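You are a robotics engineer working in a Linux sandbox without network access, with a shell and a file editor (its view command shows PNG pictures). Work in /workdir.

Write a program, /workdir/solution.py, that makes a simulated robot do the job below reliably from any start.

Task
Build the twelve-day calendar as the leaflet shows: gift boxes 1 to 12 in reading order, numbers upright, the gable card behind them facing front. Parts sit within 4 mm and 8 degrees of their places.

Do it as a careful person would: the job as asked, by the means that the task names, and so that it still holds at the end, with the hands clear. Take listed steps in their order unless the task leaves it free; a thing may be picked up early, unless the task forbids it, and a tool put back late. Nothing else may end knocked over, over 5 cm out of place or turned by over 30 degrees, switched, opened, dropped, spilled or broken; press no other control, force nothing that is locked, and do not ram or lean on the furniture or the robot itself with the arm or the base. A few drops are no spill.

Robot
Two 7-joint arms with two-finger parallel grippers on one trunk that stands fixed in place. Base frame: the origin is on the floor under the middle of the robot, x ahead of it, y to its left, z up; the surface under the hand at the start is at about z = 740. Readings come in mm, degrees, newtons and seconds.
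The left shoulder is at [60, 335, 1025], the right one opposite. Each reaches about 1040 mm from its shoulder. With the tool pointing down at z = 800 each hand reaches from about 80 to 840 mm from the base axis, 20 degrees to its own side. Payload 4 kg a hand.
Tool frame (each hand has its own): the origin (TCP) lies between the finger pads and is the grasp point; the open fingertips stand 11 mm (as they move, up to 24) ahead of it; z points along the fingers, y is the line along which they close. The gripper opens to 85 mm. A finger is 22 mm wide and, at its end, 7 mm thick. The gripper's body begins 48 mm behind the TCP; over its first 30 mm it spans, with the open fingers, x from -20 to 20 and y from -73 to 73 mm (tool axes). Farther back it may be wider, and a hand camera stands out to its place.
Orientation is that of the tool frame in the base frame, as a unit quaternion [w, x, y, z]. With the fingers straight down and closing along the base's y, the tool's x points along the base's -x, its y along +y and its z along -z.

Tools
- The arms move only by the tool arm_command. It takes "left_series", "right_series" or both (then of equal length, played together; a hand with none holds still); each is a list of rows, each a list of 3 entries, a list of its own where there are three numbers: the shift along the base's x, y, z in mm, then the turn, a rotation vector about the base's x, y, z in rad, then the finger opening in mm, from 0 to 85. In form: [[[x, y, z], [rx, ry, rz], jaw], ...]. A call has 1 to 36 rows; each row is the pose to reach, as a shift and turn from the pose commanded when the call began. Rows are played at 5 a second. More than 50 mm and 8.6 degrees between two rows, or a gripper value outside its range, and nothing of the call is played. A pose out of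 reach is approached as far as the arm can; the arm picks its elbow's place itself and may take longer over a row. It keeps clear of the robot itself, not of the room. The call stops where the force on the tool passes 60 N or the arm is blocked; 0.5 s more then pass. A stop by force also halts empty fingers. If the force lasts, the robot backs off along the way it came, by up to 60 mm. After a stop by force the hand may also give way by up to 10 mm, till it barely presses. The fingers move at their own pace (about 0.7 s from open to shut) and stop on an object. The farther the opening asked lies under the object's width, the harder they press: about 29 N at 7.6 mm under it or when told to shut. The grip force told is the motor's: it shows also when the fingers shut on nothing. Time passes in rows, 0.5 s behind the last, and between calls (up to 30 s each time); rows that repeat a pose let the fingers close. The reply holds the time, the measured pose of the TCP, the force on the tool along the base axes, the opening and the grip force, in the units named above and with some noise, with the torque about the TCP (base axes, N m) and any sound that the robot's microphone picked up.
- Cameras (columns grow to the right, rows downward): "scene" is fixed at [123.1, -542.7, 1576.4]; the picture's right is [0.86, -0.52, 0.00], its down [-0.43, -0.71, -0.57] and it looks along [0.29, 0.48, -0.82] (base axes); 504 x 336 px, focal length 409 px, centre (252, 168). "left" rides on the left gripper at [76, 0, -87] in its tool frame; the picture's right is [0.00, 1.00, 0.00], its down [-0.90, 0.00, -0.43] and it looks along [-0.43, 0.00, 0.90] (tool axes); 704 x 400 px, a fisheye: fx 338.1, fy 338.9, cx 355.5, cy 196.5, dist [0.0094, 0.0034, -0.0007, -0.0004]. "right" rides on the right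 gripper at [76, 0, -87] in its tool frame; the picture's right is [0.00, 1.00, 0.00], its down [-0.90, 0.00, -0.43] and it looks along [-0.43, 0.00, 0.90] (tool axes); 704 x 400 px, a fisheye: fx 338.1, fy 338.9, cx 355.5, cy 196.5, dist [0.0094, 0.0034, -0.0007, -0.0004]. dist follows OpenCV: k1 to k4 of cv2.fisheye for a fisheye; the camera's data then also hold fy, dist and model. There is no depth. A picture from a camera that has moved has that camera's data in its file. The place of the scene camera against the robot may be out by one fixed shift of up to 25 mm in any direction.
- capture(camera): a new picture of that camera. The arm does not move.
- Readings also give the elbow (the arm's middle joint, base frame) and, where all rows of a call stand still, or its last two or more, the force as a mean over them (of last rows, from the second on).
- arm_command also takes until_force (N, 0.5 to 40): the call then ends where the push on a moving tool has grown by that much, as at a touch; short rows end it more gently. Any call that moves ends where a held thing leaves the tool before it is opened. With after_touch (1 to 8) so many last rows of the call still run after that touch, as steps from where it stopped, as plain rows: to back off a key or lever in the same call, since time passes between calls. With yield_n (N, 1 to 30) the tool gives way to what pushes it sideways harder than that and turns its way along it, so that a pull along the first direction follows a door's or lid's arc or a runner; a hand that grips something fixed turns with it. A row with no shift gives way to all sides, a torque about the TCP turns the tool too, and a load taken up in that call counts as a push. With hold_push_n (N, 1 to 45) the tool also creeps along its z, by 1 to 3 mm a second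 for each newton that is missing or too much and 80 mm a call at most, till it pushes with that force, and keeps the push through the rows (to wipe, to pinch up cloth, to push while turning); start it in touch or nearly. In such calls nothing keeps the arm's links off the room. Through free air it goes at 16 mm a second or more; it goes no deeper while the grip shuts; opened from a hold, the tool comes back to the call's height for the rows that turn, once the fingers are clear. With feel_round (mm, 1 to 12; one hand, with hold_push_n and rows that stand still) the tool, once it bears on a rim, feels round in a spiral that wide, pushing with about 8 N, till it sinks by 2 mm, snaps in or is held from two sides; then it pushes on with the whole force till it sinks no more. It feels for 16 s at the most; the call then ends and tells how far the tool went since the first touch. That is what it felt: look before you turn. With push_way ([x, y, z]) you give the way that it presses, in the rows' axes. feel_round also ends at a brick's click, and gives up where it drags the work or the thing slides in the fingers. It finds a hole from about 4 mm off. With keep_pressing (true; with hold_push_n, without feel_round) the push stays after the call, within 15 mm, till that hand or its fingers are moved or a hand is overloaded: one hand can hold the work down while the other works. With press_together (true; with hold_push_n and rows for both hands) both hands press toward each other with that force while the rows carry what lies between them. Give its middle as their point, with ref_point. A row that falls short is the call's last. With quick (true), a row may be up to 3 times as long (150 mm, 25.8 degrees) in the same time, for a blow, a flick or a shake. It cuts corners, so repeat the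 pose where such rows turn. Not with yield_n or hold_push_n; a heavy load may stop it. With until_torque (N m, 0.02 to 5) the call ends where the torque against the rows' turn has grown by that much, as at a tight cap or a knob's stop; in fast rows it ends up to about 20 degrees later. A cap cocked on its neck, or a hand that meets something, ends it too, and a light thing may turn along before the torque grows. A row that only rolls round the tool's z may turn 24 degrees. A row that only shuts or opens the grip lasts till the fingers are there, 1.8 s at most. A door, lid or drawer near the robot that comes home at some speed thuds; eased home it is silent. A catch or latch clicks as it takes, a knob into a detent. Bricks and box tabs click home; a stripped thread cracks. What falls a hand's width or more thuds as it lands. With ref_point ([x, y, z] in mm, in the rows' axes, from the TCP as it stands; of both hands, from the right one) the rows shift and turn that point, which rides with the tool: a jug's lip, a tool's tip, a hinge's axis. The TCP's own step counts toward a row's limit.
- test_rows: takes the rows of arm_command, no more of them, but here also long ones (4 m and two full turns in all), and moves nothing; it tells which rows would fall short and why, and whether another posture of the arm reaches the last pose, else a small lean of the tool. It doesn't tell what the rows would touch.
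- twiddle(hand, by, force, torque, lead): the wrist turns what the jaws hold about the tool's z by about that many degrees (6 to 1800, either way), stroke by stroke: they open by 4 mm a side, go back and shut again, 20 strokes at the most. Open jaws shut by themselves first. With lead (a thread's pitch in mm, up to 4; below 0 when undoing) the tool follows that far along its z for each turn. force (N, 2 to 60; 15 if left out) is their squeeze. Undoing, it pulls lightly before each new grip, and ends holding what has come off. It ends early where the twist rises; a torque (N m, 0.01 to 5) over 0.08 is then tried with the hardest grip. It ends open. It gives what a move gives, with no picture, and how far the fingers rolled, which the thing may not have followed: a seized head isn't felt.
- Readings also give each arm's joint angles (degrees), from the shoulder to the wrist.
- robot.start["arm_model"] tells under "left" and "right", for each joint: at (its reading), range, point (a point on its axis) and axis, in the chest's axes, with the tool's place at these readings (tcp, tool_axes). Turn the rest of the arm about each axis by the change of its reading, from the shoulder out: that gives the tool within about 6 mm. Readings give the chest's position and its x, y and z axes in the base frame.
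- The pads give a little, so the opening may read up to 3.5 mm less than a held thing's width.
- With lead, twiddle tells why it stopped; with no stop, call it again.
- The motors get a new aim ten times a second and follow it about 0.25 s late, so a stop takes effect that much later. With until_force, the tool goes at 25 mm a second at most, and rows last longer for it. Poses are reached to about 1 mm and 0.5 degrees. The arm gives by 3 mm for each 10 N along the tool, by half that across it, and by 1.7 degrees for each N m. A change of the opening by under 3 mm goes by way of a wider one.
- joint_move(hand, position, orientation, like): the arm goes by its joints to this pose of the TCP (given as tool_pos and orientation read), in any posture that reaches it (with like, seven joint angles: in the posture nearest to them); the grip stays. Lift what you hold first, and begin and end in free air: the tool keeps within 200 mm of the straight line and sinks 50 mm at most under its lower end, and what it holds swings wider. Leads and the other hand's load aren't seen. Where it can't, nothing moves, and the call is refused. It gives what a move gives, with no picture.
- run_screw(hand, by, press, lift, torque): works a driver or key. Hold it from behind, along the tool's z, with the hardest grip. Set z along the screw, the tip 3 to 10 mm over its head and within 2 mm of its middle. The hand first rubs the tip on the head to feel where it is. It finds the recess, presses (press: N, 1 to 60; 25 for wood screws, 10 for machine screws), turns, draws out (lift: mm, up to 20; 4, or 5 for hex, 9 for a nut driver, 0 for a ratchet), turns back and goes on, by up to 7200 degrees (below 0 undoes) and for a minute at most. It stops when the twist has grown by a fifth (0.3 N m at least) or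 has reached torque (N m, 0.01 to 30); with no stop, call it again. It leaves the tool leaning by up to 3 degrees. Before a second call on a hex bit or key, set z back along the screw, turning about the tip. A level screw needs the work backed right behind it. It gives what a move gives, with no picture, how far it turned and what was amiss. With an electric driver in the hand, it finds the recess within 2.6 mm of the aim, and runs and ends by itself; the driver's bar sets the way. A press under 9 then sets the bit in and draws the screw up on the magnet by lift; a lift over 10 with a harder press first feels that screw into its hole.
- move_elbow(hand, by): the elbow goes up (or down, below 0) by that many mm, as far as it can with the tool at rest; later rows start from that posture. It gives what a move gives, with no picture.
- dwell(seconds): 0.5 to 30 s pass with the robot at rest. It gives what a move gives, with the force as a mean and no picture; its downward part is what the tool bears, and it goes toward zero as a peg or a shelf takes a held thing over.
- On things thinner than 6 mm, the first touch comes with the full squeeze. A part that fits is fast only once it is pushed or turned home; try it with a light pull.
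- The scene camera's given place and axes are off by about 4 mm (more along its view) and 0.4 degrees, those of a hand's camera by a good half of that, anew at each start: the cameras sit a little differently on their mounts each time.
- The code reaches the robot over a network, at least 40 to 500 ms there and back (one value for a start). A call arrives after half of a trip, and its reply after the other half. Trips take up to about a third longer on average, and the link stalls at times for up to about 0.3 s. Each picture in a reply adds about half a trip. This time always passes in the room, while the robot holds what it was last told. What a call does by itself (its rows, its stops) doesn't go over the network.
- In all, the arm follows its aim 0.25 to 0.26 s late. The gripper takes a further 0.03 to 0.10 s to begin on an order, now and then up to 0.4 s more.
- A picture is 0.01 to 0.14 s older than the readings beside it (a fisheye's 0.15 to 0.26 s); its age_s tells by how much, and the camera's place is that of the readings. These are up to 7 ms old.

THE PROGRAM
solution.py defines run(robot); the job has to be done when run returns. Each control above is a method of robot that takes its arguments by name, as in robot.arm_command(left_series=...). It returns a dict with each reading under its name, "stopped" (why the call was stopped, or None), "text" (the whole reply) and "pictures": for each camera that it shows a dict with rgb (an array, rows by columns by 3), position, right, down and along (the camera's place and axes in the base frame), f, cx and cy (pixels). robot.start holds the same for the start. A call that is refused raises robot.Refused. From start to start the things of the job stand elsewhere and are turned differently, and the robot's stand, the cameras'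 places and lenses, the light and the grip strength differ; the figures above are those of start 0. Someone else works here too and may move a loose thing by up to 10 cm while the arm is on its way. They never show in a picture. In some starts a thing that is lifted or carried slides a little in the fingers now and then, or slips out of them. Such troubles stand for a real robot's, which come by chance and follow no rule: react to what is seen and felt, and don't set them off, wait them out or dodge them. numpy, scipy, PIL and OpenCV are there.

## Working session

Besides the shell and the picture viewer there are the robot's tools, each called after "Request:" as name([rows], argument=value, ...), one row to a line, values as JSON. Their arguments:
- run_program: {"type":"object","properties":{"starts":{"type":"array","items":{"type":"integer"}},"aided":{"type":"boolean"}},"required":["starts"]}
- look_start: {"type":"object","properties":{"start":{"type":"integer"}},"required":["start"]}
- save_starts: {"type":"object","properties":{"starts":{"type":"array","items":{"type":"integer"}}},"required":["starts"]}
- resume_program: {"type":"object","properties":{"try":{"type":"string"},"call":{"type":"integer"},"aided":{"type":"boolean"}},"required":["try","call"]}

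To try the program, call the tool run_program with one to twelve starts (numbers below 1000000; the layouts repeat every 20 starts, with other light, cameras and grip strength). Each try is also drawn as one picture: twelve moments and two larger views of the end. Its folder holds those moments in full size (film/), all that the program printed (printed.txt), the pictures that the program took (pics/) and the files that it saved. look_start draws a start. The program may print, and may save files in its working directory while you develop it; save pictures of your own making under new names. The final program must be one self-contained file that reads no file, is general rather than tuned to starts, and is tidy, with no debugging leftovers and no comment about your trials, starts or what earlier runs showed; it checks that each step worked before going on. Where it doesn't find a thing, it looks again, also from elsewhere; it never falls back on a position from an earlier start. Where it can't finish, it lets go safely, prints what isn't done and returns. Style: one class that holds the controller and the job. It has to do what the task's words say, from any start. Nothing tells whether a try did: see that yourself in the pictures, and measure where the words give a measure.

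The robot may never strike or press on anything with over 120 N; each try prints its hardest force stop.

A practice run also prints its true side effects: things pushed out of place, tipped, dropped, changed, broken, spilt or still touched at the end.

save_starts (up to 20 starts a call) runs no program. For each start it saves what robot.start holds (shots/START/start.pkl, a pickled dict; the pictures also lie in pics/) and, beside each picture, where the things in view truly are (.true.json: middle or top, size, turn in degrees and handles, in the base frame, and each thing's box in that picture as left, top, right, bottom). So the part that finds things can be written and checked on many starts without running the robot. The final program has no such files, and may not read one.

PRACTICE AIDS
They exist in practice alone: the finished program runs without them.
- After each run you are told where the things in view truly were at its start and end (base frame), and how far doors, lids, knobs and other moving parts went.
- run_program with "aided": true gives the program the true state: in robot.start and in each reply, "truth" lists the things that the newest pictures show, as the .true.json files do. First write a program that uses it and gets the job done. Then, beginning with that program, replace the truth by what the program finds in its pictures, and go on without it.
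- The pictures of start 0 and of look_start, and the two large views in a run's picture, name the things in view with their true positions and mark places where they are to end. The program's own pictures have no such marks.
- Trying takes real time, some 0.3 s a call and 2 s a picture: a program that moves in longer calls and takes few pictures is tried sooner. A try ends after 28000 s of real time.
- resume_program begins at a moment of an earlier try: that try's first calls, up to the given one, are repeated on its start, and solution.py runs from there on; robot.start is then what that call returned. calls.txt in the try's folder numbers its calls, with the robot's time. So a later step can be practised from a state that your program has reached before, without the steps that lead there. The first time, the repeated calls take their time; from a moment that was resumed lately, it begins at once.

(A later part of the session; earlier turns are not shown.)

```bash
cd /workdir; cat dev/hunt.py; cat dev/harness.py; cat dev/drop.py; cat dev/collect.py; cat dev/collect2.py; cat dev/cases.py; cat dev/off.py; cat dev/mkexp.py; cat mk.sh; cat dev/odd.py
```

```text
from cases import *
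MAP_CORNER, MAP_SIZE, MAP_STEP = np.array([150., -700.]), (700, 400), 2.
HUE.update(green=135., purple=270., teal=182., yellow=44., red=357.)

def relief(self, without=None):
    """Heights of the known things on a raster of the table."""
    frame, rack = self.frame, self.rack
    blocks = [(frame, (FRAME_X, FRAME_Y), RIM), (frame @ pose(y=GRID_Y), (2 * PITCH - 1.5, 1.5 * PITCH - 1.5), FLOOR),
              (rack, (40, 140), 0)]
    for axis, line in self.walls:
        if 0 < line < 4 - axis:
            blocks.append((frame @ self.divider_place(axis, line), ((77, 102)[axis], 2), DEPTH))
    for slot, kind in enumerate(RACK_ORDER):
        blocks.append((rack @ self.rack_place(slot), (15, 8), 14))
        for half, top in PLATE_OUTLINE[kind][2:] if slot in self.racked and ('slot', slot) != without else ():
            blocks.append((rack @ self.rack_place(slot), (half or 80, 3), top))
    blocks += [(where, (BOX / 2, BOX / 2), 0) for n, where in self.boxes.items() if n != without]
    heights = np.full(MAP_SIZE, MAT_Z, np.float32)
    for where, (x, y), z in blocks:
        corners = placed(where, [(-x, -y, z), (x, -y, z), (x, y, z), (-x, y, z)])
        cells = ((corners[:, :2] - MAP_CORNER) / MAP_STEP * 16).round().astype(np.int32)
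        cv2.fillPoly(heights, [cells], float(corners[0, 2]), shift=4)
    return heights
def clearance(heights, points):
    cells = ((points[..., :2] - MAP_CORNER) / MAP_STEP).round().astype(int)
    return points[..., 2] - heights[cells[..., 1].clip(0, MAP_SIZE[0] - 1), cells[..., 0].clip(0, MAP_SIZE[1] - 1)]
def divider_place(axis, line):
    return pose((line - 2) * PITCH, GRID_Y, FLOOR, 90) if axis == 0 else pose(0, GRID_Y + (line - 1.5) * PITCH, FLOOR)
Calendar.relief = relief; Calendar.divider_place = staticmethod(divider_place)

def paint(self, view, colour):
    """Log colours and how much each pixel looks like a part's colour."""
    rgb = cv2.GaussianBlur(view.rgb, (0, 0), .8)
    logs = np.log(rgb + 4.)
    red, green, blue = np.moveaxis(logs, -1, 0)
    a, b = 2 * red - green - blue, np.sqrt(3) * (green - blue)
    tint, hue = np.hypot(a, b), np.degrees(np.arctan2(b, a))
    if colour == 'white':
        level = np.median(green[(tint < .15) & (view.free > 0)])
        like = np.clip(2 - tint / .15, 0, 1) * np.clip(.7 + 2 * (green - level), .2, 1)
    else:
        low = {'yellow': .7, 'wood': .3}.get(colour, .15)
        like = np.clip((tint - low) / .25, 0, 1) * np.exp(-(wrap(hue - HUE.get(colour, 35)) / 25) ** 2)
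    return np.dstack([logs, like, view.free]).astype(np.float32)

def lookup(self, view, layers, points):
    spots = (self.project(view, points) + .5).astype(int)
    return layers[spots[..., 1].clip(0, layers.shape[0] - 1), spots[..., 0].clip(0, layers.shape[1] - 1)]

def probes(half, gap):
    """Pairs of points on both sides of the edges of a block's three positive faces."""
    pairs, faces, areas = [], [], []
    for face, across in product(range(3), repeat=2):
        if face != across:
            along = 3 - face - across
            count = int(half[along] / 12) + 2 if half[along] > 5 else 0
            for side, k in product((-1, 1), range(count)):
                pair = np.zeros((2, 3))
                pair[:, face] = half[face]
                pair[:, along] = half[along] * ((2 * k + 1) / count - 1)
                pair[:, across] = side * max(half[across] - min(gap, 3), 0), side * (half[across] + gap)
                pairs.append(pair); faces.append(face); areas.append(min(half[across] / 6, 1))
    return np.array(pairs), np.array(faces), np.array(areas)

def rate(self, views, layers, tops, half, gap, turns, centres, white):
    pairs, faces, areas = probes(half, gap)
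    total, weight = 0, 0
    for view, layer in zip(views, layers):
        eye = np.einsum('nji,nj->ni', turns, view.eye[:3, 3] - centres)
        facing = np.maximum(np.abs(eye) - half, 0) / np.linalg.norm(eye, axis=1, keepdims=True)
        points = (pairs.reshape(-1, 3) @ (turns * np.sign(eye)[:, None]).transpose(0, 2, 1) + centres[:, None]).reshape(len(turns), -1, 2, 3)
        inner, outer = np.moveaxis(lookup(self, view, layer, points), 2, 0)
        step = inner[..., :3] - outer[..., :3]
        contrast = np.clip(step.max(-1) / .15, 0, 1) if white else np.clip(np.abs(step).max(-1) / .3, 0, 1) * (1 - .5 * outer[..., 3])
        w = facing[:, faces] * areas * inner[..., 4] * outer[..., 4] * np.clip(1 + clearance(tops, points[:, :, 0]) / 15, .1, 1)
        total = total + (w * inner[..., 3] * contrast).sum(1); weight = weight + w.sum(1)
    return total / (weight + .25 * np.mean(areas) * len(areas))

def hunt(self, views, heights, half, colour, near, radius, seed=0, N=30000):
    rng = np.random.default_rng(seed); half = np.array(half, float)
    layers = [paint(self, view, colour) for view in views]
    tops = cv2.dilate(heights, np.ones((9, 9), np.uint8))
    solid = cv2.dilate(heights, np.ones((3, 3), np.uint8))
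    span = np.arange(-radius, radius + 1, 5.)
    cloud = grid(near[0] + span, near[1] + span, MAT_Z + np.arange(half.min() - 4, 85, 5.))
    cloud = cloud[clearance(solid, cloud) > -3]
    odds = 1
    for view, layer in zip(views, layers):
        blurred = cv2.GaussianBlur(layer, (0, 0), half.min() / 2)
        like, seen = lookup(self, view, blurred, cloud)[:, 3:].T
        odds = odds * (.03 + np.where(seen > .7, like, .3))
    odds = odds ** (4 / len(views))
    centres = rng.choice(cloud, N, p=odds / odds.sum())
    turns = Rotation.random(N, random_state=rng).as_matrix()
    turns[::2] = Rotation.from_euler('z', rng.uniform(0, 7, (N // 2, 1))).as_matrix()
    for keep, spread in ((300, 7), (150, 5), (80, 4), (40, 3), (20, 2), (8, 1.5), (4, 1), (1, 0)):
        gap = 2.5 + spread / 2
        scores = rate(self, views, layers, tops, half, gap, turns, centres, colour == 'white')
        scores *= np.clip(1 + clearance(solid, centres) / 8, 0, 1)
        if len(scores) < N:
            best = scores.reshape(-1, brood).argmax(1) + np.arange(0, len(scores), brood)
            turns, centres, scores = turns[best], centres[best], scores[best]
        best = np.argsort(-scores)[:keep]
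        if spread:
            brood = min(9000 // keep, 300)
            turns, centres = np.repeat(turns[best], brood, 0), np.repeat(centres[best], brood, 0)
            size = spread * rng.uniform(.3, 1, (len(turns), 1)); size[::brood] = 0
            centres = centres + size * rng.normal(size=centres.shape)
            turns = Rotation.from_rotvec(size / 30 * rng.normal(size=centres.shape)).as_matrix() @ turns
    where = np.eye(4); where[:3, :3], where[:3, 3] = turns[best[0]], centres[best[0]]
    return where, scores[best[0]]

def junk(c, T, n):
    for k, t in enumerate(T[:9], 1):
        if k != n and (k not in c.boxes or apart(c.boxes[k], pose(*t['centre'])) > 20):
            c.boxes[100 + k] = pose(*t['centre'][:2], t['foot_top_z'][1] - 8 * (10 < t['tilt'] < 80), t['yaw']); c.boxes.pop(k, None)
    c.boxes = dict(sorted(c.boxes.items(), key=lambda kv: kv[1][2, 3]))
def draw_block(c, v, im, where, half, col=(0, 255, 255)):
    P = placed(where, grid(*[(-h, h) for h in half])); uv = c.project(v, P)
    for i in range(8):
        for b in (1, 2, 4):
            if not i & b: cv2.line(im, tuple((uv[i] * 16).astype(int)), tuple((uv[i | b] * 16).astype(int)), col, 1, cv2.LINE_AA, 4)
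def crop(c, v, im, p, r=80):
    u = c.project(v, np.array(p)).astype(int).clip(0, [703, 399]); im = cv2.copyMakeBorder(im, r, r, r, r, 0)
    return im[u[1]:u[1] + 2 * r, u[0]:u[0] + 2 * r]
def one(case):
    run, n, ps = case
    c, views, T, L = load_case(run, n, ps); t = T[n - 1]; junk(c, T, n); true = np.array(t['centre'])
    H = c.relief(n); t0 = time.time()
    near = c.boxes[n][:3, 3]
    w1, s1 = hunt(c, views[:4], H, (22, 22, 22), BOX_COLOUR[n], near, 250); t1 = time.time()
    w2, s2 = hunt(c, views[4:], H, (22, 22, 22), BOX_COLOUR[n], true + [8, -8, 0], 30, N=10000)
    tl = np.degrees(np.arccos(np.abs(w2[2, :3]).clip(0, 1)))
    print(run[4:], n, BOX_COLOUR[n], 'tilt', t['tilt'], 'coarse', w1[:3, 3] - true, '%.2f' % s1, 'fine', w2[:3, 3] - true, '%.2f' % s2, tl.round(), '%.1fs %.1fs' % (t1 - t0, time.time() - t1), 'BAD' * int(np.linalg.norm(w1[:3, 3] - true) > 20), flush=True)
    ims = []
    for v in views[4::2]:
        im = img(v, False); draw_block(c, v, im, w2, (22, 22, 22)); ims.append(crop(c, v, im, true, 70))
    return np.hstack(ims)
if __name__ == '__main__':
    from multiprocessing import Pool
    mont(Pool(2).map(one, box_cases(), 1), '/workdir/view/m.png', 5, 1, .8)


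# ---------------------------------------------------------------- DEV HARNESS
import pickle as _pickle, traceback as _tb, time as _time, sys as _sys, inspect as _inspect
np.set_printoptions(suppress=True, linewidth=220, precision=2)
_out = open('out.txt', 'w'); _log = {}; _G = SimpleNamespace(calls=0, truth=None)
def _fmt(a):
    if isinstance(a, np.ndarray):
        if a.shape == (4, 4): a = coords(a)
        return '[' + ' '.join('%.1f' % x for x in a.ravel()[:12]) + ']'
    if isinstance(a, (float, np.floating)): return '%.2f' % a
    if isinstance(a, dict): return '{' + ', '.join(f'{k}:{_fmt(v)}' for k, v in a.items()) + '}'
    if isinstance(a, (tuple, list)): return '(' + ' '.join(_fmt(x) for x in a) + ')'
    if isinstance(a, SimpleNamespace): return '.'
    return str(a)[:150]
def _note(self, *a):
    print('#%d %.0fs' % (_G.calls, self.state['clock']), *[_fmt(x) for x in a], file=_out, flush=True)
Calendar.note = _note
class _Spy:
    def __init__(s, r): s.r = r; s.start = r.start; s.Refused = r.Refused; s.prev = None
    def __getattr__(s, n):
        f = getattr(s.r, n)
        def g(**k):
            _G.calls += 1
            rep = f(**k)
            if rep.get('truth'): _G.truth = rep['truth']
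            if n not in ('capture', 'test_rows'):
                odd = [l for l in rep['text'].split('\n') if not l.startswith(('clock', 'left_', 'right_', 'chest', 'left joints', 'right joints')) and 'changed by as much' not in l]
                if odd: print('   !! #%d' % _G.calls, n, ' | '.join(odd)[:300], [rep[h + '_tool_pos'] for h in HANDS], file=_out, flush=True)
            return rep
        return g
_view_of = Calendar.view_of
def _logged_view(self, hand, picture):
    v = _view_of(self, hand, picture); name = 'p%03d' % _G.calls
    pic = dict(picture); rgb = pic.pop('rgb'); cv2.imwrite(name + '.png', rgb[:, :, ::-1])
    _log[name] = dict(pic=pic, hand=hand, truth=_G.truth, last={k: x for k, x in self.state.items() if k not in ('pictures', 'arm_model')},
                      **copy.deepcopy({k: getattr(self, k) for k in ('mount', 'white', 'frame', 'rack', 'boxes', 'walls', 'seated', 'racked', 'work_area')}))
    _pickle.dump(_log, open('log.pkl', 'wb'))
    if _G.truth:
        if self.load: self.debug_truth(v, 'held')
        odd = [(t['name'], t['centre'], t['yaw'], t['tilt']) for t in _G.truth if t['tilt'] > 4]
        if odd and not (self.load): self.note('      L', odd)
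    return v
Calendar.view_of = _logged_view
def _debug_truth(self, view, tag):
    T = _G.truth or []
    fr = [t for t in T if 'frame' in t['name']]
    tool = self.hand_pose(view.hand)
    near = sorted((t for t in T if 'frame' not in t['name']), key=lambda t: np.linalg.norm(np.array(t['centre']) - placed(tool, (0, 0, -30))))[:1]
    for t in near:
        F = pose(*fr[0]['centre'][:2], MAT_Z, fr[0]['yaw']) if fr else self.frame
        self.note('      T', tag, t['name'], 'in hand', placed(np.linalg.inv(tool), t['centre']), 'in frame', placed(np.linalg.inv(F), t['centre']), 'yaw', wrap(t['yaw'] - coords(F)[3]), 'tilt', t['tilt'], 'frame err', offset(F, self.frame)[[0, 1, 3]])
Calendar.debug_truth = _debug_truth
def _wrap(name, before=None, after=None):
    if not hasattr(Calendar, name): return
    f = getattr(Calendar, name)
    def g(self, *a, **k):
        if before: self.note(name, *before(self, *a, **k))
        r = f(self, *a, **k)
        if after:
            x = after(self, r, _sys._getframe(1).f_code.co_name, *a, **k)
            if x is not None: self.note('  ' + name, *x)
        return r
    setattr(Calendar, name, g)
_wrap('fit_outline', after=lambda s, r, by, v, w, *a, **k: None if by in ('spot_boxes', 'calibrate') or by == 'see_held_box' and len(a[0]) == 1 else (by, offset(w, r[0]), r[1]))
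_wrap('track_frame', after=lambda s, r, by, *a: None if r else ('FAILED', by))
_wrap('spiral', after=lambda s, r, by, h, g, held, *a, **k: (a, offset(g, s.hand_pose(h) @ held), 'F', np.array(s.state[h + '_contact_force']) @ g[:3, :3], '100T', 100 * np.array(s.state[h + '_torque']) @ g[:3, :3], 'STOP' if s.state['stopped'] else ''))
_wrap('lower', after=lambda s, r, by, h, g, held, *a, **k: (by, a, r))
_wrap('survey', after=lambda s, r, by: (s.frame, s.rack, s.mount, sorted(s.boxes)))
_wrap('pick_box', after=lambda s, r, by, n, h, g: (n, h, coords(g)[3:5], s.boxes.get(n), 'NONE' if r is None else r))
_wrap('see_box_at', after=lambda s, r, by, v, n, g: ('UNSEEN', n, s.read_lid(v, g, n)[0]) if r is None else None)
for _n in ('search_box', 'search_rack', 'search_frame', 'overlook_frame', 'level_plate', 'free_spot', 'set_box', 'set_plate', 'right_box', 'recover_plate', 'hand_over'):
    _wrap(_n, before=lambda s, *a, **k: a)
_wrap('inspect', after=lambda s, r, by: (r,))
_run = run
def run(robot):
    t = _time.time()
    try: _run(_Spy(robot))
    except Exception: print(_tb.format_exc(), file=_out, flush=True); print('CRASH')
    print('real time %.0f s' % (_time.time() - t), file=_out, flush=True)

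# ---------------------------------------------------------------- DEV: forced drops
_dropped = set(); _rng = None
def _force_drop(self, what, hand, target, z, opening):
    global _rng
    if _rng is None: _rng = np.random.default_rng(int(abs(self.frame[:2, 3]).sum() * 1000) % 2 ** 31)
    self.move(hand, self.pulled_in(hand, self.at_height(self.aim[hand], z)), rest=0)
    robot = self.robot; outer = self
    class R:
        def arm_command(s, **k):
            rows = k[hand + '_series']; n = len(rows)
            at = int(_rng.integers(0, max(n - 1, 1)))
            rows = (rows + [rows[-1]] * 4)[:at + 5]
            rows = [[r[0], r[1], opening if at <= i else r[2]] for i, r in enumerate(rows)]
            outer.note('FORCED DROP', what, 'row', at, 'of', n)
            rep = robot.arm_command(**{hand + '_series': rows}); rep['stopped'] = 'forced'
            return rep
    self.robot = R()
    self.move(hand, self.pulled_in(hand, self.at_height(target, z)))
    self.robot = robot; self.load = None
    self.move(hand, self.pulled_in(hand, pose(z=15) @ self.aim[hand]))
    _dropped.add(what); _G.fresh = what
_aim_box = Calendar.aim_box
def _aim_box_dropping(self, number, hand, held, *a, **k):
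    if number not in _dropped and number in _DROP and (not a or a[0] is None):
        target = self.frame @ self.cell(number) @ pose(z=BOX_HOVER) @ np.linalg.inv(held)
        return _force_drop(self, number, hand, target, self.carry_height(hand, target, held), 55.)
    return _aim_box(self, number, hand, held, *a, **k)
Calendar.aim_box = _aim_box_dropping
_set_plate = Calendar.set_plate
def _set_plate_noting(self, slot, place):
    _G.slot = slot
    return _set_plate(self, slot, place)
Calendar.set_plate = _set_plate_noting
_aim_plate = Calendar.aim_plate
def _aim_plate_dropping(self, hand, kind, held, place):
    what = 's%d' % _G.slot
    if what not in _dropped and what in _DROP:
        target = self.frame @ place @ pose(z=DEPTH + 20) @ np.linalg.inv(held)
        height = MAT_Z + (70 if kind == 'card' else 130) - placed(held, PLATE[kind].corners)[:, 2].min()
        return _force_drop(self, what, hand, target, height, 12.)
    return _aim_plate(self, hand, kind, held, place)
Calendar.aim_plate = _aim_plate_dropping
_DROP = range(1, 10)
class _Skip(Exception): pass
_junk = []
_search_box = Calendar.search_box
def _collect(self, number):
    if getattr(_G, 'fresh', None) != number: return _search_box(self, number)
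    _G.fresh = None
    near = self.boxes[number][:3, 3]; names = []
    others = [w[:2, 3] for n, w in self.boxes.items() if n != number] + [w[:2, 3] for w in _junk]
    sweep = self.sweep(near); next(sweep); names.append(_G.calls)
    boxes = [t for t in _G.truth if t['name'] == 'gift box']
    t = boxes[number - 1] if len(boxes) >= 9 else max(boxes, key=lambda t: min(np.linalg.norm(np.array(t['centre'][:2]) - o) for o in others))
    F = placed(np.linalg.inv(self.frame), t['centre'])
    self.note('LANDED', number, t['centre'], 'tilt', t['tilt'], 'yaw', t['yaw'], 'in frame', F, len(boxes))
    if t['tilt'] < 3 and abs(t['centre'][2] - 769) < 2: return _search_box(self, number)
    for _ in range(3): next(sweep); names.append(_G.calls)
    p = np.array(t['centre']) + _rng.uniform(-6, 6, 3); hand = 'left' if p[1] > 0 else 'right'
    for turn in (-135, -45, 45, 135):
        self.look(hand, p, 205, self.bearing(hand, p) + turn, -8, 36); names.append(_G.calls)
    self.note('CASE', number, names, t)
    _junk.append(pose(*t['centre'][:2], t['foot_top_z'][1], t['yaw'])); del self.boxes[number]
    raise _Skip
Calendar.search_box = _collect
_obstacles = Calendar.obstacles
Calendar.obstacles = lambda s, n: np.vstack([_obstacles(s, n), *(placed(w, grid(np.linspace(-22, 22, 12), np.linspace(-22, 22, 12))) for w in _junk)])
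_set_box = Calendar.set_box
def _set_box_skipping(self, number):
    if number > 9: raise RuntimeError('enough')
    goal = self.frame @ self.cell(number)
    if any(apart(w, goal) < 55 and w[2, 3] > 800 or number in self.boxes and apart(w, self.boxes[number]) < 50 for w in _junk): return
    try: _set_box(self, number)
    except _Skip: pass
    except RuntimeError as e: self.note('Error', e); self.put_back()
Calendar.set_box = _set_box_skipping
_DROP = ['s0', 's1', 's2', 's5']
class _Skip(Exception): pass
_pick_plate = Calendar.pick_plate
def _collect(self, slot, place):
    if getattr(_G, 'fresh', None) != 's%d' % slot: return _pick_plate(self, slot, place)
    _G.fresh = None
    near = self.hand_pose('left')[:3, 3]; names = []
    sweep = self.sweep(near)
    for _ in range(3): next(sweep); names.append(_G.calls)
    T = [t for t in _G.truth if 'divider' in t['name'] or 'card' in t['name']]
    t = T[{3: 0, 4: 1, 0: 2, 1: 3, 2: 4, 5: 5}[slot]] if len(T) == 6 else None
    self.note('LANDED', slot, t and (t['name'], t['centre'], 'tilt', t['tilt'], 'yaw', t['yaw'], t['foot_top_z']), len(T))
    if t:
        p = np.array(t['centre']) + _rng.uniform(-6, 6, 3); hand = 'left'
        for turn in (-135, -45, 45, 135):
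            self.look(hand, p, 215, self.bearing(hand, p) + turn, -4, 30); names.append(_G.calls)
        self.note('PLATECASE', slot, names)
    self.racked.remove(slot)
    raise _Skip
Calendar.pick_plate = _collect
def _build(self):
    self.survey()
    if int(abs(self.frame[:2, 3]).sum() * 10) % 2: _DROP.extend(['s3', 's4'])
    for a in ((3, 1, 2), (4, 1, 1), (2, 0, 1), (1, 0, 2), (0, 0, 3), None):
        try: self.set_divider(*a) if a else self.set_plate(CARD, CARD_PLACE)
        except _Skip: pass
        except RuntimeError as e: self.note('Error', e); break
Calendar.build = _build
from off import *
import re,os
def box_cases(pat='015_*'):
    out=[]
    for r in sorted(glob.glob('/workdir/runs/'+pat)):
        for l in open(r+'/out.txt'):
            m=re.search(r'CASE (\d+) \((.*?)\)',l)
            if m: out.append((os.path.basename(r),int(m[1]),['p%03d'%int(x) for x in m[2].split()]))
    return out
def load_case(run,n,ps):
    c,get,L=logged(run); views=[get(p) for p in ps]; e=L[ps[0]]
    for k in ('frame','rack','boxes','walls','seated','racked','work_area'): setattr(c,k,copy.deepcopy(e[k]))
    T=[t for t in L[ps[-1]]['truth'] if t['name']=='gift box']
    T0=[t for t in e['truth'] if t['name']=='gift box']
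    return c,views,(T if len(T)>=9 else T0),L
if __name__=='__main__':
    ims=[]
    for run,n,ps in box_cases():
        if n not in (6,9): continue
        c,views,T,L=load_case(run,n,ps); t=T[n-1]; print(run,n,t)
        for v in views[:1]+views[4:]:
            u=c.project(v,np.array(t['centre'])).astype(int); im=cv2.copyMakeBorder(img(v,False),100,100,100,100,0)
            ims.append(im[max(u[1],0)+15:u[1]+185,max(u[0],0)+0:u[0]+200])
    mont(ims,'/workdir/view/m.png',5,1.15,1)
import sys, pickle, json, time, cv2, numpy as np, types, glob
sys.path.insert(0,'/workdir/dev')
from mont import mont
np.set_printoptions(suppress=True,linewidth=200,precision=2)
src=''.join(open(f).read() for f in sorted(glob.glob('/workdir/src/*.py')))
open('/tmp/core.py','w').write(src); sys.path.insert(0,'/tmp')
from core import *
def shot(s):
    d=pickle.load(open(f'/workdir/shots/{s}/start.pkl','rb'))
    c=Calendar(types.SimpleNamespace(start=d))
    T=json.load(open(f'/workdir/shots/{s}/pics/000_scene.true.json'))['things']
    return c,[c.view_of(h,d['pictures'][h]) for h in HANDS],T
def logged(run,c=None):
    L=pickle.load(open(f'/workdir/runs/{run}/log.pkl','rb'))
    c=c or Calendar(types.SimpleNamespace(start=list(L.values())[0]['last']))
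    def get(n):
        e=L[n]; c.state=e['last']; p=dict(e['pic']); p['rgb']=cv2.imread(f'/workdir/runs/{run}/{n}.png')[:,:,::-1].copy()
        if 'mount' in e: c.mount=e['mount']; c.white=dict(e['white'])
        return c.view_of(e['hand'],p)
    return c,get,L
def img(v,mask=True):
    im=np.clip(v.rgb,0,255).astype(np.uint8)[:,:,::-1].copy()
    if mask:
        cs,_=cv2.findContours(v.free,cv2.RETR_LIST,cv2.CHAIN_APPROX_NONE); cv2.drawContours(im,cs,-1,(0,255,0),1)
    return im
def draw(c,v,im,where,corners,col=(0,0,255),k=1):
    W=placed(where,corners); ring=c.outline(v,W)
    for a,b in zip(ring,np.roll(ring,-1)):
        uv=(c.project(v,W[a]+np.linspace(0,1,15)[:,None]*(W[b]-W[a]))+.5)*k-.5
        cv2.polylines(im,[(uv*16).astype(np.int32)],False,col,1,cv2.LINE_AA,4)
# usage: mkexp.py run picture expfile  -> solution.py that restores the state logged at that picture and runs exp(c)
import sys,pickle,glob,numpy as np
run,n,f=sys.argv[1:4]
e=pickle.load(open(f'/workdir/runs/{run}/log.pkl','rb'))[n]
st={k:e[k] for k in e if k in('mount','white','frame','rack','boxes','walls','seated','racked','work_area')}
np.set_printoptions(precision=8,threshold=100000)
src=''.join(open(x).read() for x in sorted(glob.glob('/workdir/src/*.py')))
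src+='\nfrom numpy import array,float32\nSTATE='+repr(st)+'\n'+open(f).read()
src+='''
def run(robot):
    c=Calendar(robot); c.__dict__.update(STATE); c.active=%r
    for h in HANDS:
        w=robot.start[h+'_grip_width']; c.jaw[h]=0. if w<5 else 30. if 38<w<45 and robot.start[h+'_grip_force']>5 else float(min(w,85))
    exp(c)
'''%e['hand']
open('/workdir/solution.py','w').write(src+open('/workdir/dev/harness.py').read())
#!/bin/bash
cd /workdir; cat src/*.py dev/harness.py > solution.py; python3 -m py_compile solution.py
import re,sys,glob
def nums(s): return [float(x) for x in re.findall(r'-?\d+\.?\d*',s)]
for r in sys.argv[1:]:
    print('==',r.split('/')[-1],end=' ')
    L=open(r+'/out.txt').read().split('\n'); print(L[-2]); rad=0
    for l in L:
        show=False
        if re.search(r'!!|search_|overlook|level_plate|free_spot|FAILED|NONE|Error|      L |right_box|recover|hand_over',l): show=True
        if 'UNSEEN' in l: show=False
        m=re.search(r'spiral \((.*?)\) \[(.*?)\].*100T \[(.*?)\] ?(STOP)?',l)
        if m and (m[4] or abs(nums(m[3])[1])>12): show=True
        m=re.search(r'lower (\w+) \((.*?)\) (\S+)',l)
        if m:
            h=float(m[3]); b=nums(m[2])[0]
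            if m[1]=='press' and abs(h)>1.8 or m[1]=='put_plate' and abs(h)>2 or m[1]=='enter_cell' and h>max(b,0)+2.2: show=True
        m=re.search(r'fit_outline (\w+) \[(.*?)\] (\S+)',l)
        if m:
            o=nums(m[2]); sh=float(m[3])
            if m[1]=='track_frame' and max(map(abs,o[:2]))>3.5: show=True
            if m[1]=='see_held_box' and (sh<.8 or max(map(abs,o))>2.8): show=True
            if m[1]=='aim_plate' and (sh<.5 or max(map(abs,o))>2.8): show=True
            if m[1]=='measure_racked' and (sh<.45 or max(map(abs,o))>3): show=True
            if m[1]=='find_rack' and .35<sh<.6: show=True
        m=re.search(r'T held (.*) in hand \[(.*?)\].*tilt (\d+)',l)
        if m and int(m[3])>2: show=True
        if re.search(r'inspect \(.+\)',l): show=True
        if show: print('  ',re.sub(r' +',' ',l).replace('; the commanded pose is now the measured one','')[:170])
```

```bash
cd /workdir; cat src/*.py > solution.py; python3 -m py_compile solution.py; cp -r src dev/src_v4; wc -l solution.py
```

```text
1331 solution.py
```

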